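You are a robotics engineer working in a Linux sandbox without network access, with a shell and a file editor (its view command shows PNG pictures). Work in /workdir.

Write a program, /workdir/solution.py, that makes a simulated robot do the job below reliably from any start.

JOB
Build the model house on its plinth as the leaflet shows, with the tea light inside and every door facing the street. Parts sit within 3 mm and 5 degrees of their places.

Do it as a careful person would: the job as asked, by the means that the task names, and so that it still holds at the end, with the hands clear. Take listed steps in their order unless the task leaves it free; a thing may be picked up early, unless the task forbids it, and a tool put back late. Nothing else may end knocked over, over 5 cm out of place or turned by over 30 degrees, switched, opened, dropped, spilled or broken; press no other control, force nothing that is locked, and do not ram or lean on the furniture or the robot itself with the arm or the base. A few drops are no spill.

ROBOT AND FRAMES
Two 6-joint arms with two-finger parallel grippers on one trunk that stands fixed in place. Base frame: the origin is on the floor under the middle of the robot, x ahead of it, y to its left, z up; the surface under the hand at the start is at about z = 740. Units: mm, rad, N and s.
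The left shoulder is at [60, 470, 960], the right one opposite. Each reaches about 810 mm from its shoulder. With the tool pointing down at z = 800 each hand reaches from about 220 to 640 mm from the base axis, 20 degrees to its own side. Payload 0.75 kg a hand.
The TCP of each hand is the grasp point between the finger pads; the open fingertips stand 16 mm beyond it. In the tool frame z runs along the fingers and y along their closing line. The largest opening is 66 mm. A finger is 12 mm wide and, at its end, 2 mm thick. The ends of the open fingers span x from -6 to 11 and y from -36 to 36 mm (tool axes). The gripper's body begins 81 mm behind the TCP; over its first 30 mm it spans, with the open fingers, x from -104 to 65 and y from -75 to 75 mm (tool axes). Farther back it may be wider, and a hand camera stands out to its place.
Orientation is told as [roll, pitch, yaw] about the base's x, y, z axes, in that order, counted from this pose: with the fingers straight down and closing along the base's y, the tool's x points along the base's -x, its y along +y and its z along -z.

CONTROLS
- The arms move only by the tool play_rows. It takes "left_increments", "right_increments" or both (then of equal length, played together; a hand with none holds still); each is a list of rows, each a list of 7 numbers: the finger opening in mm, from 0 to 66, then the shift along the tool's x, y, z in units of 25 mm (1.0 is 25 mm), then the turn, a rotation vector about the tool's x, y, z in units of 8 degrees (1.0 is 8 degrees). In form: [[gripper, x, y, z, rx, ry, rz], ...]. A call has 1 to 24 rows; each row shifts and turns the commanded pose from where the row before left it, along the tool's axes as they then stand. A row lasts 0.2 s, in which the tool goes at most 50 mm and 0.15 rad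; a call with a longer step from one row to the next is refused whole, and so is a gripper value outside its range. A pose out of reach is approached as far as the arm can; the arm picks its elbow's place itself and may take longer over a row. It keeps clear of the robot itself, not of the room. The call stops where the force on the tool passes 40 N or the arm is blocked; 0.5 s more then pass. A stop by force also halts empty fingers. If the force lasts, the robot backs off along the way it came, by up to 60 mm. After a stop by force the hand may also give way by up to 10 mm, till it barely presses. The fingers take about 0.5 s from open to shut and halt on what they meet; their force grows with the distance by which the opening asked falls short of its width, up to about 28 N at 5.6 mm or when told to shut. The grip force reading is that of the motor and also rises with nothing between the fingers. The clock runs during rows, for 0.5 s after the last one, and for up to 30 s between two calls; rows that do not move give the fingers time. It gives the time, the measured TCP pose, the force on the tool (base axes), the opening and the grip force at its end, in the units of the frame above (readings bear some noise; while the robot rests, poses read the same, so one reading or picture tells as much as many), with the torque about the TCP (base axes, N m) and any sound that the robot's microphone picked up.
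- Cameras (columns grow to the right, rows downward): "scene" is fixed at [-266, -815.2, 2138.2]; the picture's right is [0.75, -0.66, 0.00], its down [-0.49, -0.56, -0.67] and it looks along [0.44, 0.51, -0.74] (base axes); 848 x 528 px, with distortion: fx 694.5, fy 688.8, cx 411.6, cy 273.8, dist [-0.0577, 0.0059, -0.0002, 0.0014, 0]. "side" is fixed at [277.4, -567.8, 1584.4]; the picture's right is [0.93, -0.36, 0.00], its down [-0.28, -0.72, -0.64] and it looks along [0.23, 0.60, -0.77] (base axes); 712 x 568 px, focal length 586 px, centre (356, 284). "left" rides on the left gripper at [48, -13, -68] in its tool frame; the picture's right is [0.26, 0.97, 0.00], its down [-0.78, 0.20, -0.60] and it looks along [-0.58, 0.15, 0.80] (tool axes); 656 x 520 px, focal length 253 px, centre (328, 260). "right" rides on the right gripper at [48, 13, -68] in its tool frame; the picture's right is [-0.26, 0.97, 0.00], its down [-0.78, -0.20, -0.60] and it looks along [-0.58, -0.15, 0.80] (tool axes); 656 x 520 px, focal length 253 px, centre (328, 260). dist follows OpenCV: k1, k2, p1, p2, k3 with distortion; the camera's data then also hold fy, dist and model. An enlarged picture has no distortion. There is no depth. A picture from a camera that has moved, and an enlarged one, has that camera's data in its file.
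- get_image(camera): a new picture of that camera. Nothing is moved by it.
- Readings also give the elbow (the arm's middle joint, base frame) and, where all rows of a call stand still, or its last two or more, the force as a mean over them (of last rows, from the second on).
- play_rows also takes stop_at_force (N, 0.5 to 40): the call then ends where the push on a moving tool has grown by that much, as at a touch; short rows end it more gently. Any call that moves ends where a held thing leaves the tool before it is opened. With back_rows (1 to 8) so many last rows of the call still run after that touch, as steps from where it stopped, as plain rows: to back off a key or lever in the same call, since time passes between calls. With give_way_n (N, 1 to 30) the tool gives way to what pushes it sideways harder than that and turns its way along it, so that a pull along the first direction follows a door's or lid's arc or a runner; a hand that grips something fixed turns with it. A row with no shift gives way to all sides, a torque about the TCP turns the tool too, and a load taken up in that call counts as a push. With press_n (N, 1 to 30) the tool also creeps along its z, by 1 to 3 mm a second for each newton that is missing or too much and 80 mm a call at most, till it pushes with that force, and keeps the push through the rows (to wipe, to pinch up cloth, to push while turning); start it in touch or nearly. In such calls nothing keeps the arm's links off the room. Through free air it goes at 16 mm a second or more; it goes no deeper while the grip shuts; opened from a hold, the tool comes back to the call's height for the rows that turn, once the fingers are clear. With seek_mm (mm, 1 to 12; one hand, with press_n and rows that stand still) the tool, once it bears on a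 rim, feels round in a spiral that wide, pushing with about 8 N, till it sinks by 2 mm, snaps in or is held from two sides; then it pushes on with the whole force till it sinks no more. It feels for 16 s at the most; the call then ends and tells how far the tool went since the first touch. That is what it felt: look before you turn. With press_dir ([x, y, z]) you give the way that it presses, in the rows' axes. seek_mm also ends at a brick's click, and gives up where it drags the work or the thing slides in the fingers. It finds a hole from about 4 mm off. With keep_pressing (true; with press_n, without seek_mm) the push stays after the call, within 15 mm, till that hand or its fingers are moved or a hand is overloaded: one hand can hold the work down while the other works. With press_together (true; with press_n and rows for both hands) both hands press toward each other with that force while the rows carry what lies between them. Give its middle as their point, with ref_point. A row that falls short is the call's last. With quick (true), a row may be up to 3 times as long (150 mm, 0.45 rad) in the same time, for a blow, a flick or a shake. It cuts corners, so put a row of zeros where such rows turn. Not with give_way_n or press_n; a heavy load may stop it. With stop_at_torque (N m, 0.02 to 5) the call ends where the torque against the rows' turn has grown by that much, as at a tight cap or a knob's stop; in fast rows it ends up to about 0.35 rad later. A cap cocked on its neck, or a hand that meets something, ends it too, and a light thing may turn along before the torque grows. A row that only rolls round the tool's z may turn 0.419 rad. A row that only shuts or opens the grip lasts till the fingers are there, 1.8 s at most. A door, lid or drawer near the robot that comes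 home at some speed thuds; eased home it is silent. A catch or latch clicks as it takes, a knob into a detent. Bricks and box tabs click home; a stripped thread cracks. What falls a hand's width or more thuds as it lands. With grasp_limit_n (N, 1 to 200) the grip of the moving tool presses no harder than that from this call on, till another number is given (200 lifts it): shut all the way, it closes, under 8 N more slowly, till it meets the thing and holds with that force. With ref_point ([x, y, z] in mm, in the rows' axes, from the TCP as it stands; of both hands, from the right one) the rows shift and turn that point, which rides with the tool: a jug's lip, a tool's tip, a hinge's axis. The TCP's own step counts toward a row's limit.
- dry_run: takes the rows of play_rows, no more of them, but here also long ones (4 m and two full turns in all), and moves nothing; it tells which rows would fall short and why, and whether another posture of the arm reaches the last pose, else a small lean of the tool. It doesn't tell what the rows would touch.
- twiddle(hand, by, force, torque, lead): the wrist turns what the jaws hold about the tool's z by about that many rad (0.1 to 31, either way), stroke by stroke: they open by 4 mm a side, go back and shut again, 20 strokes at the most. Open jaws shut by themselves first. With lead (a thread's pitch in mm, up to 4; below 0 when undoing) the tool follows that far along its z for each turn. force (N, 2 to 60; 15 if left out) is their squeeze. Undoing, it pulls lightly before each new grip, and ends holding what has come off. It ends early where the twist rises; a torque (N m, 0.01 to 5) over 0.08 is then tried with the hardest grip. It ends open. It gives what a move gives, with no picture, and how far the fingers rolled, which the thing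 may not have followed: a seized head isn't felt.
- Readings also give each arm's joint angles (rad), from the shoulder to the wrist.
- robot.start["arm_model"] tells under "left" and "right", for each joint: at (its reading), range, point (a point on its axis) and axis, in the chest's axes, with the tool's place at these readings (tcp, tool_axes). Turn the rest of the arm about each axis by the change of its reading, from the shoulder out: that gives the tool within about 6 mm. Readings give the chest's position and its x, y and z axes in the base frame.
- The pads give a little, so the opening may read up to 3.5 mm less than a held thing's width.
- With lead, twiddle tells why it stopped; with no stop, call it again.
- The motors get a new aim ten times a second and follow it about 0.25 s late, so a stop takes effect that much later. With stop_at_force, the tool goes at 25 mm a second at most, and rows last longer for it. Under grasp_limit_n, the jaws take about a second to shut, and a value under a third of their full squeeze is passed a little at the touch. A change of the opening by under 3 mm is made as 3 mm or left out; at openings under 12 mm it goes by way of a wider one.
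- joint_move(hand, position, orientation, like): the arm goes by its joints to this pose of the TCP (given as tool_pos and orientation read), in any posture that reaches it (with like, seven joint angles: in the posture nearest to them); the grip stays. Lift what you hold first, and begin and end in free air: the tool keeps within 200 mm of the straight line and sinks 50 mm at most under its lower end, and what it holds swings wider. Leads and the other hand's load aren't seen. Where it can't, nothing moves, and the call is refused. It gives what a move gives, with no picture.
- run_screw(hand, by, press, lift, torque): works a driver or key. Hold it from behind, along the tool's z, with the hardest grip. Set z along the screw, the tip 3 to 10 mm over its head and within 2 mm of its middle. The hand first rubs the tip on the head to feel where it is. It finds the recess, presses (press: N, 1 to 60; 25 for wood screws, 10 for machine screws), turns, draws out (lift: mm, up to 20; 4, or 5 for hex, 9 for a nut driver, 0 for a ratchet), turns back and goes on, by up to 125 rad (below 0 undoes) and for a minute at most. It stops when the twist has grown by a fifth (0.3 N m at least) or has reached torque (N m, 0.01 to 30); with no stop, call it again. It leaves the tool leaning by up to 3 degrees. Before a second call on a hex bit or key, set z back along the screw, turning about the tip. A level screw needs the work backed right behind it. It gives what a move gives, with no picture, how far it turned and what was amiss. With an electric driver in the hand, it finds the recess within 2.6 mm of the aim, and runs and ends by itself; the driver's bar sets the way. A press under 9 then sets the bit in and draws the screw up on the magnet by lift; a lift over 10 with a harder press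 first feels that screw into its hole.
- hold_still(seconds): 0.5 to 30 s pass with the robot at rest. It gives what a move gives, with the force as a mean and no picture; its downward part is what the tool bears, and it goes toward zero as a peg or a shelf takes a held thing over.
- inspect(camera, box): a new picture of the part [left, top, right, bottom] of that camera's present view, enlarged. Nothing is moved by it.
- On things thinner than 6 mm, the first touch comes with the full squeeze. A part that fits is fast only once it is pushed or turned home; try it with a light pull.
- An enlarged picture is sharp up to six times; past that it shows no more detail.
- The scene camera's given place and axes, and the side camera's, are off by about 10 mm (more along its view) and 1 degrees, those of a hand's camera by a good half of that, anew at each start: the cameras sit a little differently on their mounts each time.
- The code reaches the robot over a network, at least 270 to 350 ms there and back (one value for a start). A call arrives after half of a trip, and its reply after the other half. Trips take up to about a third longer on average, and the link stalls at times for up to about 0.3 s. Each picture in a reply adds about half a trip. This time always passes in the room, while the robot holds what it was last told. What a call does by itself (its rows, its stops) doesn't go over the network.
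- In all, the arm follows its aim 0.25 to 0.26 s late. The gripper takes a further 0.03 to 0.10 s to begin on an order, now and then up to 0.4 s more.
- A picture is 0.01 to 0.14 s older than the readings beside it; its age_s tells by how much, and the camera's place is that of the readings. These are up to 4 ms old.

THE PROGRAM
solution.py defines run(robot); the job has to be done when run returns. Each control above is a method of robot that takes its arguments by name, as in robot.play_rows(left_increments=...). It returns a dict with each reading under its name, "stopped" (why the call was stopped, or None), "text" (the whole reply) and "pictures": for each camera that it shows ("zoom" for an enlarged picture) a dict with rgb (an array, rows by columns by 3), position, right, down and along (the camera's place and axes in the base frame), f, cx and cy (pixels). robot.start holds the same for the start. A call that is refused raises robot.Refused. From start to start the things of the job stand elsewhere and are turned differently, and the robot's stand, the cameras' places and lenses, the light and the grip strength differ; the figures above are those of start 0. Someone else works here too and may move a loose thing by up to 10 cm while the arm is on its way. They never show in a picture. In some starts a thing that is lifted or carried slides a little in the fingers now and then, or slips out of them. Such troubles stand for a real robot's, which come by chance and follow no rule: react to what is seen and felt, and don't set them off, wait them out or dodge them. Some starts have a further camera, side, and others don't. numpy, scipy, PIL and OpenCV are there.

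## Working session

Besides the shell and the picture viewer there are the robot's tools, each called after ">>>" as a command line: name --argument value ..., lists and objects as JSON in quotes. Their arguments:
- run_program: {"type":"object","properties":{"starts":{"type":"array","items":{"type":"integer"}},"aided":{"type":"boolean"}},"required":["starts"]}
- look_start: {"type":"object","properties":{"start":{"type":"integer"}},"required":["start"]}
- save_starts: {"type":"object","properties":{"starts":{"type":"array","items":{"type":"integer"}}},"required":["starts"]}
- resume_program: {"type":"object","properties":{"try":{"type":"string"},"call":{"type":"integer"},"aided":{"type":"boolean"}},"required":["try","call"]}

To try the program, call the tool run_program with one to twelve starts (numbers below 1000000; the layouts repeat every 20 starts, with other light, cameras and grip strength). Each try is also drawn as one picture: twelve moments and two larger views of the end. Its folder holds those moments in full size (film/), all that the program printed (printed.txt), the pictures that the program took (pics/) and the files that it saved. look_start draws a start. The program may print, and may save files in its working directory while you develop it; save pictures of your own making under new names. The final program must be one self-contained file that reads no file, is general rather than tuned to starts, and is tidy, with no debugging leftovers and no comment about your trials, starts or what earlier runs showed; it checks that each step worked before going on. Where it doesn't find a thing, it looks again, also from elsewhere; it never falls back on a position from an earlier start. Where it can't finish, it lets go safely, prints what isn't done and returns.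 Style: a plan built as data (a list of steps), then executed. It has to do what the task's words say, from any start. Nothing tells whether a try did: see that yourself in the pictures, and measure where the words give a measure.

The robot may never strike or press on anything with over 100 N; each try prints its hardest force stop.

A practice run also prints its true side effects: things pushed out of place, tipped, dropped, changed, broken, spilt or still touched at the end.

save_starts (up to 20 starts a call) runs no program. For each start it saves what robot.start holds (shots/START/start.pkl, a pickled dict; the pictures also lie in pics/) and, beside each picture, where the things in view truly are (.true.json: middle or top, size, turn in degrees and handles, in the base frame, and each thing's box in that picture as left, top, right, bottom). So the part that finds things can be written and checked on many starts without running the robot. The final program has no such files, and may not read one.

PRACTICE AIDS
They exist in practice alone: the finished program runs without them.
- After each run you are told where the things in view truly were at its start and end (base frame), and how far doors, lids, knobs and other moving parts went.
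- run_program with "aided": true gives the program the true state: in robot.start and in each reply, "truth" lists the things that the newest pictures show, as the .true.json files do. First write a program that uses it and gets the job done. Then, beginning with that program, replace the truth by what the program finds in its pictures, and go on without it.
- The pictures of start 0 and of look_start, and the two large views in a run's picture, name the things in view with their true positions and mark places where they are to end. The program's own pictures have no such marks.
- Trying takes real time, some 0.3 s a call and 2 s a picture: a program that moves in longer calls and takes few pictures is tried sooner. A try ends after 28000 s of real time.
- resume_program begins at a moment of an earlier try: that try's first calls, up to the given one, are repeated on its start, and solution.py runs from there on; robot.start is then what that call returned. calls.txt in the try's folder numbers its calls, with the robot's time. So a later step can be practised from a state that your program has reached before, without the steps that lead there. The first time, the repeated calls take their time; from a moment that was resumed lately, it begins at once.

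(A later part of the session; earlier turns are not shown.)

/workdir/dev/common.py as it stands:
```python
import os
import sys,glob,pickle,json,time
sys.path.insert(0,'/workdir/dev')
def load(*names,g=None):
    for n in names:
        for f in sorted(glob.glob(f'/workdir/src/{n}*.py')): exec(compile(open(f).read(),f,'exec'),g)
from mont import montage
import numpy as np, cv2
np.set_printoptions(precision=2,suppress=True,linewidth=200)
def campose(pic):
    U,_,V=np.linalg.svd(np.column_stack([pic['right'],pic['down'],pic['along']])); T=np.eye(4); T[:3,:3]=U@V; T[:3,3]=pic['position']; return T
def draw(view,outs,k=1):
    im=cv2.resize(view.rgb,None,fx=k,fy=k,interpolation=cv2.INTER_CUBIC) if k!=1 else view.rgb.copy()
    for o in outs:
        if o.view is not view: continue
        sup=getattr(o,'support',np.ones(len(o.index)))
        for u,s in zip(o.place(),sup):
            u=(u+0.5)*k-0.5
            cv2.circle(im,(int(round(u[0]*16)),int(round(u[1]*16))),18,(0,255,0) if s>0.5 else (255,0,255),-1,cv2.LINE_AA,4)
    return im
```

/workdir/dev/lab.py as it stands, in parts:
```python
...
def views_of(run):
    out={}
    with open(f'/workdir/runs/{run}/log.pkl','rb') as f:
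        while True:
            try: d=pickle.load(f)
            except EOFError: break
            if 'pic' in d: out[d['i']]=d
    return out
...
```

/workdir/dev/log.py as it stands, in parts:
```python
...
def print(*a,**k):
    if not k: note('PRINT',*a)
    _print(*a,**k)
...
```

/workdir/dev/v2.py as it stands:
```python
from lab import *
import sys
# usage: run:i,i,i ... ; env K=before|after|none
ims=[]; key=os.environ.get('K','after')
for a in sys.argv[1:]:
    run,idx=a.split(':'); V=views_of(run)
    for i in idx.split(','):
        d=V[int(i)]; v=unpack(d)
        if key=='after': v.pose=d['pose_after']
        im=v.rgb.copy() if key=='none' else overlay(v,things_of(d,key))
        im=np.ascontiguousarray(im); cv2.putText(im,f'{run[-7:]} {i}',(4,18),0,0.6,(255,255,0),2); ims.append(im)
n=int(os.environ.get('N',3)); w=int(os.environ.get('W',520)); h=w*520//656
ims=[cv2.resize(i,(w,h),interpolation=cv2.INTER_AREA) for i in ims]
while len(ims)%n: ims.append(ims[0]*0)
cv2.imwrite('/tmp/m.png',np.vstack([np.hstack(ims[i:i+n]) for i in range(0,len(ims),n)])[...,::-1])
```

```bash
cd /workdir && cut -c1-170 runs/012_start10/notes.txt | sed -n 205,232p;  cut -c1-190 runs/012_start10/notes.txt | grep -v "   slide" | awk -F'[][ ]' '$2>840 && $2<1130' 
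```

```text
[429 1187s]  view133 trough 0.53/0.79 moved [ 0.8  0.4 -0.4] [-0.8 -1.6 -0.5]
[433 1201s]  view134 trough 0.54/0.82 moved [-0.1  1.4 -0.8] [ 0.3 -0.8  0.3]
[433 1201s]   support [0. 0. 0.] [0. 0. 0.] reckoned [ 0.4  0.8 -0.3] [-0.  0.  0.]
[434 1204s]    slide [ 5.6  0.4 -7.9] miss [-0.7  1.   1.5] [ 0.1 -0.2  0.1] F [-11.0, -12.7, 1.2] lag [ 6.6 -5.7  5.  -1.4  2.   2.4]
[435 1205s]    slide [ 0.7 -1.  -5.5] miss [-0.4  1.4  1.4] [0.1 0.  0.3] F [-1.7, -2.2, 3.0] lag [ 6.6 -5.7 -6.   4.7  2.7 -6. ]
[436 1207s]    slide [ 0.4 -1.4 -0.4] miss [0.4 1.6 0.4] [ 0.2 -0.1  0.2] F [3.6, 5.2, -1.3] lag [ 6.4 11.2 -5.2  3.6 -0.1 -5.2]
[437 1208s]    slide [-0.4 -1.6 -0.4] miss [-0.2  1.6 -0. ] [0.3 0.1 0.2] F [3.3, 5.5, -0.3] lag [  1.2   8.6 -11.5   9.   -1.6  -7.7]
[438 1210s]    slide [ 0.2 -1.6  0. ] miss [-0.5 -1.7 -0.5] [-0.3  0.2 -0.1] F [4.2, 5.9, -0.6] lag [ 0.9  7.6 -7.5  6.6  5.7 -8.6]
[439 1211s]    slide [0.5 1.7 0. ] miss [-0.1 -1.1 -0.2] [-0.2  0.1 -0.1] F [-1.6, -2.9, -0.4] lag [-3.3 10.9 -4.2  5.5  5.9 -7.6]
[440 1213s]    slide [ 0.1  1.1 -5. ] miss [ 0.1 -1.  -0.1] [-0.3  0.1 -0.1] F [-4.1, -5.3, 2.7] lag [  1.5  -3.  -12.8   7.   10.2 -12. ]
[441 1214s]    slide [-0.1  1.  -5. ] miss [-0.3 -0.5 -1.5] [-0.4  0.3  0. ] F [-4.7, -6.0, 3.3] lag [  1.8   0.4 -16.4  11.3  11.6 -16.2]
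[442 1216s]    slide [ 0.3  0.5 -2.1] miss [1.4 0.5 3.2] [ 0.  -0.2  0. ] F [3.5, 5.5, 0.8] lag [  0.9   8.5 -16.3   6.7   7.7 -12.1]
[442 1216s]   pressed [1.4 0.5 4.2]
[446 1220s]  view135 trough 0.40/0.82 moved [-0.5  1.4 -0.5] [0.7 0.  0.3]
[446 1220s]   support [0. 0. 0.] [0. 0. 0.] reckoned [ 1.   0.5 -0.5] [-0.   0.2 -0. ]
[447 1224s]    slide [ 4.5 -0.4 -9.3] miss [ 0.5 -0.7 -0.3] [ 0.3 -0.1 -0.2] F [-9.8, -12.6, 1.2] lag [ 3.2 -2.5  1.7  2.1 -1.5  1.7]
[448 1225s]    slide [-0.5  0.7 -3.7] miss [-0.9 -0.7 -0.8] [-0.3  0.   0. ] F [-7.5, -11.3, 1.4] lag [-3.7 -2.1  2.9 -0.   2.8 -1.2]
[449 1226s]    slide [0.9 0.7 0. ] miss [-0.9 -0.2 -0.4] [-0.1  0.1  0.1] F [-9.0, -9.4, 1.4] lag [ 5.4 -2.6  2.8  3.   2.6 -3.7]
[450 1228s]    slide [0.9 0.2 0.2] miss [0.4 0.3 2.8] [-0.1 -0.   0.1] F [-3.7, -4.7, -2.8] lag [  5.   12.6  -6.8   6.   10.  -11.8]
[451 1230s]    slide [-0.4 -0.3 -5. ] miss [1.  0.8 2.8] [ 0.2 -0.2  0. ] F [1.1, 0.4, 4.4] lag [ -0.2  -4.5 -16.7   3.6   4.4  -6.1]
[452 1232s]    slide [-1.  -0.8 -5. ] miss [1.2 1.3 4.6] [ 0.4 -0.3  0. ] F [1.3, 1.4, 5.0] lag [  0.7  -6.8 -17.5   3.2   4.7  -5.9]
[452 1232s]   pressed [ 1.2  1.3 13.8]
[456 1237s]  view136 trough 0.34/0.73 moved [-1.1 -4.3  3.9] [-16.1  -0.7  -1.7]
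[456 1237s] PRINT Mishap: the trough sits badly in the hand.
[460 1248s]    slide [-2.2 -0.7 -5. ] miss [1.3 0.2 0.7] [-0.3 -0.1 -0.1] F [0.4, 0.4, 3.3] lag [ -6.1  -4.2 -12.2  -7.9   2.2  -1.9]
[461 1249s]    slide [-1.3 -0.2 -5. ] miss [ 0.7 -0.2  0.6] [-0.5 -0.  -0.1] F [-0.8, -2.1, 3.9] lag [ -5.6  -3.  -12.9  -7.2   5.7  -3.8]
[462 1250s]    slide [-0.7  0.2 -5. ] miss [0.6 0.1 2.8] [-0.4 -0.   0.1] F [-0.9, 0.2, 6.1] lag [-0.4 -9.7 -8.7 -7.5  4.8 -6.3]
[463 1252s]    slide [-0.6 -0.1 -5. ] miss [0.7 0.1 4.9] [-0.6 -0.1  0. ] F [-2.7, -3.7, 9.8] lag [  4.7 -11.  -12.3  -8.8  13.   -8.4]
[843 2062s]  view206 floor 0.90/0.76 moved [ 0.2 -1.2 -0.4] [-0.4  0.2  0. ]
[847 2070s]   fingers 0 -> 52.8
[849 2072s]  view207 floor 0.82/0.82 moved [0.7 1.1 0.3] [ 0.8 -0.1 -0.3]
[852 2079s]  view208 floor 0.73/0.79 moved [-0.8  0.2 -0.5] [-0.2  0.2  0.4]
[852 2079s]   support [0. 0. 0.] [0. 0. 0.] reckoned [ 1.8  0.7 -0.6] [-0.  -0.  -0.3]
[861 2094s]   pressed [ 0.8 -0.1  1.1]
[864 2098s]   fingers 61 -> 60.9
[870 2117s]  view210 floor 0.80/0.76 moved [-0.5  0.  -1. ] [-0.3  0.2 -0.5]
[870 2117s]  IN PLACE upper floor [-0.8 -0.5 -0.8] [-0.1 -0.2 -0.1]
[875 2134s]  view212 pink storey 0.98/0.85 moved [-0.1 -0.1  0. ] [-0.1 -0.1  0.1]
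[875 2134s] PLAN pink storey : pink storey [599.8 354.1 771.1] y-132 t0 left w50 at [-0.  0. 30.] 10v 10v skew 0 cost 24 [343.  -7. 740.]
[880 2148s]  view215 pink storey 0.97/0.85 moved [-0.2 -0.2  0.1] [0.3 0.3 0.1]
[885 2159s]   fingers 0 -> 48.9
[887 2161s]  view216 pink storey 0.98/0.85 moved [ 2.  -1.7  0.5] [-0.6 -0.7 -0.2]
[890 2170s]  view217 pink storey 0.95/0.85 moved [ 0.3 -0.6  0. ] [-0.  0. -0.]
[893 2175s]   pressed [-0.  -0.4  0.3]
[895 2178s]   fingers 66.0 -> 65.7
[896 2180s] PLAN pink storey : pink storey [344.2  -8.9 763.5] y120 t0 right w50 at [-24.   0.  30.] 60v 60v skew 0 cost 16 FINAL
[901 2189s]  view220 pink storey 0.94/0.84 moved [-0.3  0.5 -0.9] [0.3 0.3 0.1]
[906 2200s]   fingers 0 -> 48.9
[908 2202s]  view221 pink storey 0.91/0.84 moved [-0.4  0.   0.6] [ 0.   0.2 -0.5]
[912 2216s]  view222 pink storey 0.95/0.84 moved [-0.8  0.3 -0.1] [-0.1 -0.6  0.1]
[912 2216s]   support [0. 0. 0.] [0. 0. 0.] reckoned [-0.1 -0.7 -0.9] [-0.1 -0.  -0.1]
[917 2224s]   pressed [ 1.2 -0.3  1.8]
[920 2229s]   fingers 66.0 -> 65.7
[926 2248s]  view224 pink storey 0.90/0.83 moved [-1.3  0.7 -1.9] [0.3 0.1 0.2]
[926 2248s]  IN PLACE pink storey [-1.1 -0.2 -1.3] [ 0.1  0.  -0.2]
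[926 2248s] PLAN upper trough : trough [458.2 350.1 767.4] y171 t1 left w46 at [ 0.  0. 20.] 1^ 0v skew 0 cost 23 [348. 103. 740.]
[931 2262s]  view227 trough 0.80/0.82 moved [ 0.1 -1.5 -0.2] [-0.4 -0.2 -0.1]
[935 2271s]   fingers 0 -> 45.3
[937 2273s]  view228 trough 0.73/0.81 moved [-0.3 -1.2 -0.4] [-0.5 -0.4 -0.5]
[940 2278s]  view229 trough 0.49/0.82 moved [-0.4 -0.7 -0.2] [ 0.   0.3 -0. ]
[944 2285s]   pressed [ 0.6 -1.1  3.2]
[946 2288s]   fingers 62.0 -> 62.1
[947 2291s] PLAN upper trough : trough [348.5 102.  758.3] y100 t0 right w46 at [-0.  0. 20.] 50v 50v skew 0 cost 15 FINAL
[952 2299s]  view232 trough 0.79/0.79 moved [ 0.5 -3.4 -1.6] [-0.9  0.2  1. ]
[959 2313s]   fingers 0 -> 45.3
[961 2315s]  view233 trough 0.68/0.82 moved [ 1.4  0.7 -1.1] [-1.7 -0.4  1.4]
[964 2324s]  view234 trough 0.74/0.77 moved [-1.3  0.2 -1.7] [0.3 1.8 0.6]
[964 2324s]   support [0. 0. 0.] [0. 0. 0.] reckoned [ 0.6 -0.4 -1.5] [ 0.  -0.3  0.4]
[970 2334s]   pressed [1.2 1.3 2.8]
[974 2339s]  view235 trough 0.70/0.78 moved [-1.2 -0.2 -0.2] [ 0.1  0.2 -0.1]
[974 2339s]   support [0. 0. 0.] [0. 0. 0.] reckoned [ 2.7 -0.2 -1.1] [ 0.  -0.2 -1.2]
[980 2349s]   pressed [-0.7  1.   2.8]
[983 2354s]   fingers 62.0 -> 62.1
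[989 2372s]  view237 trough 0.65/0.78 moved [-1.  -0.7  1.1] [-0.   0.6 -1.7]
[989 2372s]   TURNED [ 0.2 -0.   0. ] [  1.2  -0.1 180. ] 1.058147085134301
[989 2372s]  IN PLACE upper trough [-0.4 -0.7  2.3] [ 0.   0.2 -1.9]
[995 2398s]  view239 roof 1.00/0.82 moved [ 1.  -0.1 -1.6] [ 0.2 -0.1  0. ]
[995 2398s] PLAN roof : roof [ 514.1 -349.7  757.3] y-180 t0 right w54 at [24.   0.  11.5] 50v 50v skew -8 cost 26 FINAL
[1000 2411s]  view242 roof 1.08/0.80 moved [ 0.6 -0.6  0.3] [-0.3 -0.1  0.1]
[1004 2419s]   fingers 0 -> 53.1
[1006 2422s]  view243 roof 0.85/0.80 moved [2.6 0.5 2.1] [ 1.1 -0.1 -1.9]
[1009 2428s]  view244 roof 0.82/0.80 moved [ 1.2  1.7 -0.7] [ 0.5 -0.5  1.8]
[1009 2428s]   support [0. 0. 0.] [0. 0. 0.] reckoned [ 1.6 -0.6 -0.7] [ 0.   0.1 -1.1]
[1016 2439s]   pressed [ 0.5 -0.4  0.7]
[1019 2444s]   fingers 61 -> 61.2
[1025 2463s]  view246 roof 1.07/0.82 moved [-0.5  0.5 -1.1] [ 0.3 -0.1 -0.1]
[1025 2463s]  IN PLACE roof [-1.  -0.4 -1.1] [ 0.3 -0.  -0.1]
[1030 2479s]  view248 hut 0.92/0.82 moved [ 0.7  0.2 -0.8] [-1.2 -1.6 -0.4]
[1030 2479s] PLAN stair hut : hut [ 461.6 -194.6  769.4] y108 t1 right w47 at [ 0.  0. 21.] 1^ 0v skew 0 cost 28 [ 358. -127.  740.]
[1035 2491s]  view251 hut 0.96/0.82 moved [-0.8 -0.  -1.4] [ 0.2 -0.  -0.1]
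[1039 2500s]   fingers 0 -> 45.9
[1041 2502s]  view252 hut 0.89/0.80 moved [0.3 0.2 0.6] [ 0.1 -0.4 -0. ]
[1044 2507s]  view253 hut 0.83/0.82 moved [ 0.6  0.8 -0.3] [-0.4 -0.1  0.1]
[1047 2512s]   pressed [0.1 0.5 0.3]
[1049 2515s]   fingers 63.0 -> 63.0
[1050 2518s] PLAN stair hut : hut [ 358.  -126.1  761.6] y140 t0 right w47 at [ 0.  0. 21.] 60v 60v skew 0 cost 19 FINAL
[1054 2522s]  view256 hut 0.75/0.77 moved [0.7 0.4 0.1] [-0.4 -0.6  0.1]
[1058 2531s]   fingers 0 -> 46.5
[1060 2533s]  view257 hut 0.79/0.81 moved [0.2 1.4 0.1] [ 0.9  0.4 -0.9]
[1064 2548s]  view258 hut 0.85/0.80 moved [-1.1 -0.3 -0.7] [0.1 0.2 0.3]
[1064 2548s]   support [0. 0. 0.] [0. 0. 0.] reckoned [-0.2 -1.3 -1.1] [ 0.1 -0.3  0.1]
[1070 2561s]   pressed [0.1 0.5 1.4]
[1072 2564s]   fingers 63.0 -> 63.3
[1078 2583s]  view260 hut 0.92/0.82 moved [-2.1 -0.2 -2.7] [-0.9  2.1  0.3]
[1078 2583s]  IN PLACE stair hut [-1.1 -0.5 -0.3] [0.2 1.1 0.4]
[1084 2612s]  view262 tank 0.53/0.81 moved [ 0.1 -0.  -0.7] [0.1 0.2 0.4]
[1084 2612s] PLAN water tank : tank [ 488.7 -261.9  769.3] y-180 t0 right w47 at [ 0.  0. 16.] 60v 60v skew 0 cost 20 FINAL
[1089 2622s]  view265 tank 0.43/0.81 moved [ 0.3 -0.1  0.3] [ 0.   0.2 -0.2]
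[1094 2632s]   fingers 0 -> 46.2
[1096 2634s]  view266 tank 0.56/0.70 moved [-11.9   3.    0.4] [ 2.  21.6  6.6]
[1099 2641s]  view267 tank 0.64/0.68 moved [-12.6   6.4   0.3] [ 3.5  6.7 -7.3]
[1099 2641s] PRINT Mishap: the tank sits badly in the hand.
[1101 2647s] STOP None clock: 2647.2 left_tool_pos: [299.8, 330.2, 1024.6] left_orientation: [0.002, 0.007, -0.571] left_contact_force: [-0.8, 0.2, 0.1] left_moment: [0.03, 0.01, 0.01] left_
[1102 2648s] STOP None clock: 2648.3 left_tool_pos: [299.8, 330.2, 1024.6] left_orientation: [0.002, 0.007, -0.571] left_contact_force: [0.2, -0.4, 0.3] left_moment: [-0.02, -0.03, 0.0] left
[1102 2648s] PRINT Mishap: the right arm falls short.
[1104 2652s] STOP None clock: 2652.5 left_tool_pos: [299.8, 330.2, 1024.6] left_orientation: [0.002, 0.007, -0.571] left_contact_force: [0.0, 0.1, 0.1] left_moment: [0.01, 0.0, -0.03] left_o
[1105 2654s] STOP None clock: 2653.6 left_tool_pos: [299.8, 330.2, 1024.6] left_orientation: [0.002, 0.007, -0.571] left_contact_force: [-0.3, 0.0, -0.3] left_moment: [-0.01, -0.02, 0.07] le
[1105 2654s] PRINT Mishap: the right arm falls short.
[1107 2658s] STOP None clock: 2657.6 left_tool_pos: [299.8, 330.2, 1024.6] left_orientation: [0.002, 0.007, -0.571] left_contact_force: [0.2, -0.5, 0.4] left_moment: [-0.03, 0.03, 0.04] left
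[1108 2659s] STOP None clock: 2658.7 left_tool_pos: [299.8, 330.2, 1024.6] left_orientation: [0.002, 0.007, -0.571] left_contact_force: [-0.8, -0.3, 0.6] left_moment: [-0.02, 0.01, 0.01] lef
[1108 2659s] PRINT Mishap: the right arm falls short.
[1108 2659s] PRINT Mishap: the tank is not found.
[1110 2663s] STOP None clock: 2662.7 left_tool_pos: [299.8, 330.2, 1024.6] left_orientation: [0.002, 0.007, -0.571] left_contact_force: [-0.8, -0.6, 0.0] left_moment: [0.04, 0.0, -0.02] left
[1111 2664s] STOP None clock: 2663.7 left_tool_pos: [299.8, 330.2, 1024.6] left_orientation: [0.002, 0.007, -0.571] left_contact_force: [-0.4, -0.3, 0.2] left_moment: [0.02, 0.03, -0.01] lef
[1111 2664s] PRINT Mishap: the right arm falls short.
[1113 2668s] STOP None clock: 2667.8 left_tool_pos: [299.8, 330.2, 1024.6] left_orientation: [0.002, 0.007, -0.571] left_contact_force: [-0.3, -0.8, 0.0] left_moment: [-0.01, -0.01, -0.01] l
[1114 2669s] STOP None clock: 2668.8 left_tool_pos: [299.8, 330.2, 1024.6] left_orientation: [0.002, 0.007, -0.571] left_contact_force: [-0.9, 0.4, 0.3] left_moment: [0.04, -0.02, -0.06] lef
[1114 2669s] PRINT Mishap: the right arm falls short.
[1116 2673s] STOP None clock: 2673.1 left_tool_pos: [299.8, 330.2, 1024.6] left_orientation: [0.002, 0.007, -0.571] left_contact_force: [-0.3, 0.9, -0.9] left_moment: [0.0, -0.01, 0.02] left
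[1117 2674s] STOP None clock: 2674.1 left_tool_pos: [299.8, 330.2, 1024.6] left_orientation: [0.002, 0.007, -0.571] left_contact_force: [-0.4, -0.3, 0.2] left_moment: [-0.02, 0.01, -0.01] le
[1117 2674s] PRINT Mishap: the right arm falls short.
[1117 2674s] PRINT Mishap: the tank is not found.
[1119 2678s] STOP None clock: 2678.3 left_tool_pos: [299.8, 330.2, 1024.6] left_orientation: [0.002, 0.007, -0.571] left_contact_force: [0.1, 0.2, 0.6] left_moment: [-0.01, 0.03, -0.01] left
[1120 2679s] STOP None clock: 2679.4 left_tool_pos: [299.8, 330.2, 1024.6] left_orientation: [0.002, 0.007, -0.571] left_contact_force: [1.1, 1.1, -0.1] left_moment: [-0.01, -0.04, -0.02] le
[1120 2679s] PRINT Mishap: the right arm falls short.
[1122 2684s] STOP None clock: 2683.6 left_tool_pos: [299.8, 330.2, 1024.6] left_orientation: [0.002, 0.007, -0.571] left_contact_force: [0.2, 1.1, -0.3] left_moment: [-0.01, 0.02, -0.02] lef
[1123 2685s] STOP None clock: 2684.7 left_tool_pos: [299.8, 330.2, 1024.6] left_orientation: [0.002, 0.007, -0.571] left_contact_force: [1.0, -0.3, 0.9] left_moment: [0.0, 0.02, -0.02] left_
[1123 2685s] PRINT Mishap: the right arm falls short.
[1125 2689s] STOP None clock: 2688.7 left_tool_pos: [299.8, 330.2, 1024.6] left_orientation: [0.002, 0.007, -0.571] left_contact_force: [0.1, -0.6, 0.1] left_moment: [0.01, 0.01, -0.02] left
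[1126 2690s] STOP None clock: 2689.8 left_tool_pos: [299.8, 330.2, 1024.6] left_orientation: [0.002, 0.007, -0.571] left_contact_force: [-0.8, 0.5, -0.1] left_moment: [0.02, 0.01, 0.02] left
[1126 2690s] PRINT Mishap: the right arm falls short.
[1126 2690s] PRINT Mishap: the tank is not found.
[1128 2694s] STOP None clock: 2694.0 left_tool_pos: [299.8, 330.2, 1024.6] left_orientation: [0.002, 0.007, -0.571] left_contact_force: [-0.2, -0.1, -0.4] left_moment: [0.0, -0.01, -0.01] le
[1129 2695s] STOP None clock: 2695.1 left_tool_pos: [299.8, 330.2, 1024.6] left_orientation: [0.002, 0.007, -0.571] left_contact_force: [0.0, -0.9, -0.7] left_moment: [0.0, -0.03, 0.03] left
[1129 2695s] PRINT Mishap: the right arm falls short.
```

```bash
cd /workdir && sed -n 1095,1106p runs/012_start10/calls.txt | cut -c1-400; ls runs/012_start10; K=after N=3 python3 dev/v2.py 012_start10:265,266,267,136,134,135; python3 - <<'E'
import sys; sys.path.insert(0,'dev')
from lab import *
V=views_of('012_start10')
for i in (265,266,267): print(i,V[i]['joints'].round(2),[(t['centre'],t['yaw'],t.get('tilt')) for t in V[i]['truth'] if 'tank' in t['name']])
E
```

```text
1095 2633.9 s play_rows
1096 2634.3 s inspect
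1097 2638.6 s play_rows
1098 2640.6 s play_rows
1099 2640.9 s inspect
1100 2643.5 s play_rows
1101 2647.2 s play_rows
1102 2648.3 s play_rows
1103 2650.1 s play_rows
1104 2652.5 s play_rows
1105 2653.6 s play_rows
1106 2655.4 s play_rows
calls.txt
film
film.png
log.pkl
notes.txt
pics
printed.txt
solution.py
265 [ 0.77  0.47  2.31 -2.1   0.84  2.81] [([488.0, -262.0, 770.0], -90.0, 0)]
266 [ 0.68  0.54  2.19 -2.16  0.8   2.8 ] [([487.0, -262.0, 810.0], -90.0, 1)]
267 [ 1.01  0.89  1.06 -1.55  1.15  1.96] [([547.0, -23.0, 963.0], -97.0, 22)]
```

View /tmp/m.png

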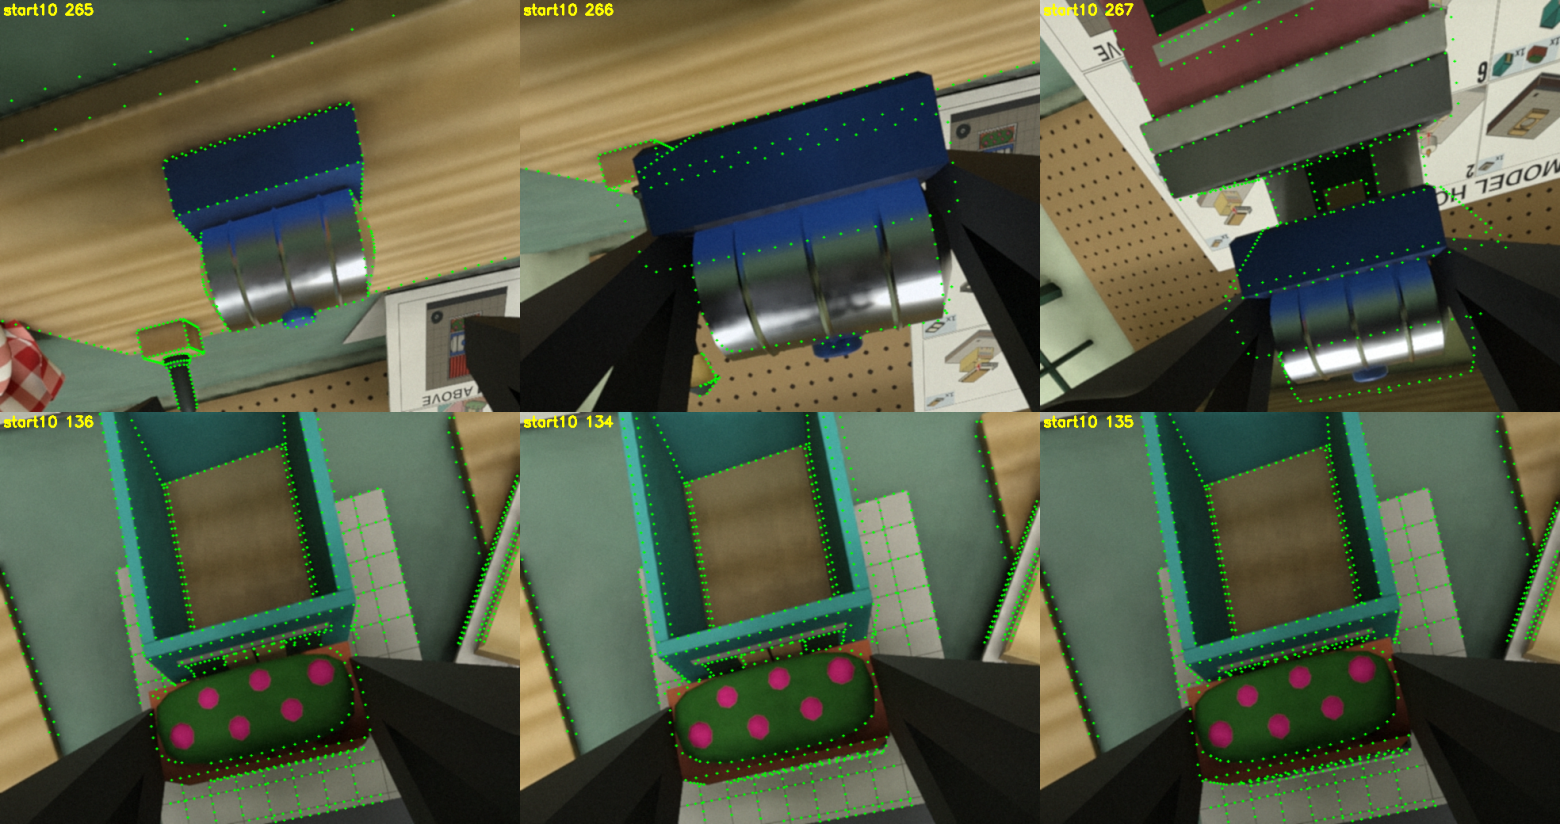

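```bash
cd /workdir && grep -m3 "STOP" runs/012_start10/notes.txt | cut -c250-700; ls runs/012_start10/pics | tail -3; cut -c1-170 runs/012_start3/notes.txt | grep -v "   slide" | grep -v "support" | sed -n 3,125p
```

```text
.529, -0.255, 0.0, 1.963, -0.002, 1.442, -0.042] left_elbow: [44.0, 478.9, 1265.0] right_tool_pos: [362.3, -21.0, 841.1] right_orientation: [0.487, -1.41, -0.675] right_contact_force: [0.4, -0.7, 4.7] right_moment: [-0.04, -0.06, 0.1] right_opening: 46.2 right_gripper_force
0.529, -0.255, 0.0, 1.963, -0.002, 1.442, -0.042] left_elbow: [44.0, 478.9, 1265.0] right_tool_pos: [362.3, -21.0, 841.1] right_orientation: [0.487, -1.41, -0.675] right_contact_force: [0.5, -0.5, 4.2] right_moment: [-0.05, -0.1, 0.1] right_opening: 46.2 right_gripper_force
529, -0.255, 0.0, 1.963, -0.002, 1.442, -0.042] left_elbow: [44.0, 478.9, 1265.0] right_tool_pos: [358.0, -24.6, 842.7] right_orientation: [0.595, -1.402, -0.782] right_contact_force: [0.1, -1.0, 4.4] right_moment: [-0.03, -0.19, -0.16] right_opening: 46.2 right_gripper_for
994_left.png
995_zoom.json
995_zoom.png
[43 136s]   found pink storey [463.5 301.7 771. ] y-161 t0 0.90/0.84
[43 136s]   found teal storey [628.3 224.4 770.9] y-21 t0 0.87/0.82
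[43 136s]   found roof [ 513.5 -350.7  756.8] y180 t1 1.04/0.74
[43 136s]   found tea light [496.5  73.2 762.7] y6 t25 0.87/0.80
[43 136s]   found hut [ 458.2 -195.1  768.3] y-175 t1 0.88/0.77
[43 136s]   found shop storey [596.1 130.8 770.8] y2 t0 0.76/0.78
[43 136s]   found tank [ 474.2 -268.4  767.9] y-67 t0 0.68/0.74
[43 136s]   found trough [500.6 180.1 764. ] y102 t0 0.63/0.73
[43 136s]   found lamp [ 623.8 -347.2  810.5] y-128 t0 0.71/0.68
[43 136s]   found trough [479.4 230.3 763.8] y65 t1 0.61/0.72
[43 136s]   found floor [ 601.9 -262.5  758.5] y0 t0 0.78/0.63
[43 136s]   found floor [ 567.4 -172.5  758. ] y18 t0 0.79/0.61
[43 136s]   found board [ 558.4 -262.1  742.3] y180 t0 0.91/0.69
[43 136s]   found board [547.1 217.  743.2] y2 t0 0.95/0.75
[48 184s]  view18 tea light 0.87/0.82 moved [-0.2  0.7 -0.5] [ 1.6 -0.1 -0.1]
[48 184s] PLAN tea light : tea light [496.2  73.5 762. ] y6 t27 left w30 at [ 0.  -0.  13.5] 17^ 40^ skew 0 cost 18 FINAL
[53 200s]  view21 tea light 0.93/0.82 moved [-0.2  0.3  0.6] [0.3 0.7 0.3]
[57 209s]   fingers 0 -> 27.3
[59 211s]  view22 tea light 0.76/0.80 moved [ 1.5  1.  -0.8] [0.1 0.1 0. ]
[63 226s]  view23 tea light 0.91/0.75 moved [ 0.6  1.  -0.2] [ 0.9 -0.2 -0. ]
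[69 238s]   pressed [ 0.9 -0.9  1.1]
[71 241s]   fingers 41.0 -> 41.0
[76 249s]  view25 tea light 0.95/0.82 moved [ 0.9  0.8 -1.3] [ 0.2 -0.1  0. ]
[76 249s]  IN PLACE tea light [ 1.1 -0.4 -1.3] [-0.2 -0.2  0. ]
[82 282s]  view27 shop storey 0.73/0.85 moved [-0.4  0.2 -0.3] [-0. -0.  0.]
[82 282s] PLAN shop : shop storey [595.7 131.  770.5] y2 t0 left w50 at [-12.   0.  30.] 30v 30v skew 0 cost 25 [ 358. -127.  740.]
[87 297s]  view30 shop storey 0.55/0.84 moved [-0.   0.2  0.5] [ 0.3 -0.   0.1]
[91 306s]   fingers 0 -> 48.8
[93 308s]  view31 shop storey 0.47/0.84 moved [-0.1  0.3  0.4] [-0.1  0.2  0. ]
[96 314s]  view32 shop storey 0.35/0.85 moved [-0.2 -0.2  0.1] [ 0.1 -0.1 -0.1]
[100 322s]   pressed [ 1.  -2.6  2.4]
[102 325s]   fingers 66.0 -> 65.9
[103 328s] PLAN shop : shop storey [ 359.2 -131.3  766.7] y-60 t1 right w50 at [-12.   0.  30.] 51^ 50^ skew 0 cost 15 FINAL
[108 338s]  view35 shop storey 0.71/0.85 moved [-1.5 -2.3 -4.1] [ 0.9 -0.  -1.9]
[112 347s]   fingers 0 -> 48.8
[114 350s]  view36 shop storey 0.63/0.85 moved [0.2 0.3 0.1] [-0.1 -0.2 -0.3]
[115 354s] STOP stopped in row 7 (right hand): the held thing left the tool; the commanded pose is now the measured one clock: 353.6 left_tool_pos: [353.4, 297.0, 1020.4]
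[115 354s] PRINT Mishap: stopped in row 7 (right hand): the held thing left the tool; the commanded pose is now the measured one.
[116 355s]   fingers 56 -> 55.4
[123 366s]   found shop storey [393.5 -17.5 764.7] y-70 t90 0.94/0.73
[128 384s]  view41 shop storey 0.90/0.85 moved [-0.1 -0.  -0.4] [-0.1  0.2 -0. ]
[133 400s]  IN PLACE tea light [ 0.3  0.2 -0.9] [-0.5 -0.   0. ]
[133 400s]  CHECKED house, open: ['shop'] view43
[133 400s] PLAN shop : shop storey [393.5 -17.5 764.3] y-70 t90 left w46 at [  0. -22.  23.] 30^ 60v skew 0 cost 32 [364.6 -14.9 780.1]
[138 415s]  view46 shop storey 1.00/0.83 moved [ 0.5 -0.7  0.3] [-0.4 -0.3 -0.1]
[142 424s]   fingers 0 -> 44.9
[143 427s] STOP stopped in row 6 (left hand): the held thing left the tool; the commanded pose is now the measured one clock: 426.6 left_tool_pos: [391.1, -9.4, 834.3] le
[143 427s] PRINT Mishap: stopped in row 6 (left hand): the held thing left the tool; the commanded pose is now the measured one.
[144 428s]   fingers 52 -> 52.3
[152 448s]   found shop storey [378.6  -9.5 765.3] y-76 t90 0.91/0.77
[157 466s]  view51 shop storey 0.75/0.84 moved [ 0.  -0.2 -0.6] [-0.   0.2 -0.1]
[157 466s] PLAN shop : shop storey [378.6  -9.8 764.6] y-76 t90 left w46 at [  0. -22.  23.] 30^ 60v skew 0 cost 32 [364.6 -14.9 780.1]
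[161 475s]  view54 shop storey 1.00/0.83 moved [0.1 0.2 0.1] [-0.1 -0.1  0.1]
[165 483s]   fingers 0 -> 44.9
[167 485s]  view55 shop storey 0.98/0.73 moved [ 1.4  1.9 -2.4] [-5.1 -1.5 -0.6]
[171 499s]  view56 shop storey 0.19/0.83 moved [-1.7 -3.4  0.2] [-5.8  1.9 -0.3]
[175 507s]   pressed [0.3 0.1 0.3]
[177 510s]   fingers 62.0 -> 61.6
[178 513s] PLAN shop : shop storey [342.7  -7.  780.3] y160 t90 right w50 at [-12.   0.  30.] 30v 60^ skew 0 cost 14 FINAL
[183 522s]  view59 shop storey 0.63/0.84 moved [-0.6  0.3 -0.2] [-0.3  0.  -0.2]
[187 531s]   fingers 0 -> 48.8
[189 533s]  view60 shop storey 0.62/0.84 moved [ 0.6  0.7 -0.2] [ 0.1 -0.  -0.2]
[193 547s]  view61 shop storey 0.58/0.83 moved [ 3.4 -0.2 -3.2] [-0.4  1.   0.1]
[198 556s]   pressed [-0.3  0.6 -0.2]
[200 559s]   fingers 66.0 -> 65.9
[207 592s]  view63 shop storey 0.73/0.85 moved [-0.1 -0.8 -0.9] [-0.1  0.2 -0.3]
[207 592s]  IN PLACE shop [-0.5  0.6 -0.2] [ 0.2 -0.1 -0.3]
[213 621s]  view65 floor 0.76/0.80 moved [-0.7 -0.   0.6] [-0.   0.3  0.3]
[219 655s]  view67 floor 0.75/0.80 moved [-0.6  0.4  0.2] [ 0.1 -0.3 -0.2]
[219 655s] PLAN lower floor : floor [ 601.2 -262.   758.6] y-0 t0 right w54 at [-30.   0.  10.] 30^ 30^ skew 0 cost 24 FINAL
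[223 664s]  view70 floor 0.80/0.77 moved [ 0.6 -1.4  0.5] [-0.  -0.2 -0.1]
[228 675s]   fingers 0 -> 53.0
[230 677s]  view71 floor 0.66/0.76 moved [-0.2 -1.9  0.7] [-0.4 -0.2  0.2]
[233 682s]  view72 floor 0.52/0.76 moved [-0.2 -0.2 -0.9] [-0.3 -0.   0.1]
[237 690s]   pressed [0.4 0.5 0.3]
[239 694s]   fingers 65.0 -> 64.7
[246 718s]  view74 floor 0.83/0.80 moved [-1.2 -0.  -1.4] [-0.3 -0.   0.1]
[246 718s]  IN PLACE lower floor [-0.7  1.1 -0.5] [ 0.  -0.1 -0. ]
[252 748s]  view76 teal storey 0.85/0.83 moved [-0.  -0.3 -0.5] [-0.2  0.   0. ]
[252 748s] PLAN teal storey : teal storey [628.3 224.1 770.3] y-21 t0 left w50 at [ 0.  0. 30.] 20v 20v skew 0 cost 24 [348. 103. 740.]
[257 762s]  view79 teal storey 0.93/0.85 moved [-0.2  0.3  0.3] [ 0.2 -0.   0. ]
[261 771s]   fingers 0 -> 48.8
[263 774s]  view80 teal storey 0.92/0.84 moved [-0.2  1.7  0.5] [-0.1  0.  -0.2]
[266 782s]  view81 teal storey 0.91/0.84 moved [-0.   0.9 -7.6] [-0.   0.4  0. ]
[270 789s]   pressed [ 0.4 -1.6  1.1]
[272 792s]   fingers 66.0 -> 65.9
[273 795s] PLAN teal storey : teal storey [348.3 101.5 764.1] y100 t0 right w50 at [-24.   0.  30.] 50^ 50^ skew 0 cost 15 FINAL
[278 806s]  view84 teal storey 0.87/0.85 moved [-1.2  0.9 -1.2] [ 0.7  0.4 -0.2]
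[282 815s]   fingers 0 -> 48.8
[284 818s]  view85 teal storey 0.92/0.85 moved [ 0.2 -0.   0.4] [ 0.2  0.3 -0.1]
[288 835s]  view86 teal storey 0.94/0.84 moved [ 0.2 -0.3  0.3] [ 0.  -0.2  0. ]
[294 846s]   pressed [0.  1.2 0.8]
[297 851s]   fingers 66.0 -> 65.9
[304 875s]  view88 teal storey 0.91/0.85 moved [ 0.  -0.1 -1.7] [0.1 0.  0.1]
[304 875s]  IN PLACE teal storey [ 0.  -0.2 -0.7] [ 0.1 -0.  -0.1]
[310 903s]  view90 trough 0.71/0.83 moved [-1.5  0.9  2.7] [ 0.2  0.2 -0. ]
[314 911s]  view92 trough 0.61/0.82 moved [0.1 1.4 2.8] [ 0.1 -0.5  0. ]
[314 911s] PLAN lower trough : trough [499.1 181.  766.7] y102 t1 left w46 at [ 0.  0. 12.] 1^ 0v skew 0 cost 21 [348. 103. 740.]
[318 927s]  view95 trough 0.73/0.83 moved [ 0.9 -0.1 -0.3] [-0.   0.1 -0. ]
[322 937s]   fingers 0 -> 45.2
[324 939s]  view96 trough 0.43/0.82 moved [ 0.1  0.5 -0.2] [-0.1  0.1 -0.3]
[327 944s]  view97 trough 0.49/0.82 moved [-0.6  0.5 -0.7] [ 0.3 -0.2 -0. ]
[331 952s]   pressed [-0.5  0.1  2.7]
[333 955s]   fingers 62.0 -> 62.0
[334 957s] PLAN lower trough : trough [347.7 102.9 757.8] y100 t0 right w46 at [ 0.  0. 20.] 40^ 40^ skew 0 cost 13 FINAL
[339 969s]  view100 trough 0.67/0.83 moved [-0.3 -1.4  0.4] [-0.3 -0.5  0. ]
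[343 978s]   fingers 0 -> 45.2
[345 980s]  view101 trough 0.52/0.84 moved [2.2 0.1 1.1] [-3.2  0.1  0.5]
[349 995s]  view102 trough 0.55/0.83 moved [ 0.3 -0.8 -0.1] [-0.4 -0.3 -0. ]
[359 1010s]   pressed [-0.1  1.3  2.9]
[363 1015s]  view103 trough 0.54/0.83 moved [ 0.1 -0.8  0.1] [ 0.4 -0.1  0.2]
[370 1028s]   pressed [-0.3  1.2  3.2]
[374 1033s]  view104 trough 0.54/0.83 moved [ 0.2 -0.2  0.2] [-0.2 -0.   0. ]
[383 1048s]   pressed [-1.4  0.8  3.2]
[387 1053s]  view105 trough 0.50/0.81 moved [-1.1 -0.9  0.5] [-0.8  2.4 -0.3]
[395 1067s]   pressed [ 0.1  2.  14.1]
[399 1072s]  view106 trough 0.69/0.78 moved [ 0.6  0.6 -0.7] [ 2.9 -0.7  1.1]
[409 1090s]   pressed [0.3 1.4 3.6]
[413 1095s]  view107 trough 0.68/0.82 moved [ 0.2 -1.7 -0.5] [-3.1 -0.7 -1.2]
[420 1108s]   pressed [1.  1.7 2.4]
[422 1110s]   fingers 62.0 -> 62.0
[429 1137s]  view109 trough 0.57/0.81 moved [-0.7 -0.4 -0.5] [-0.4  0.5  0.2]
[429 1137s]  IN PLACE lower trough [0.5 0.3 2.5] [0.2 0.3 0.5]
```

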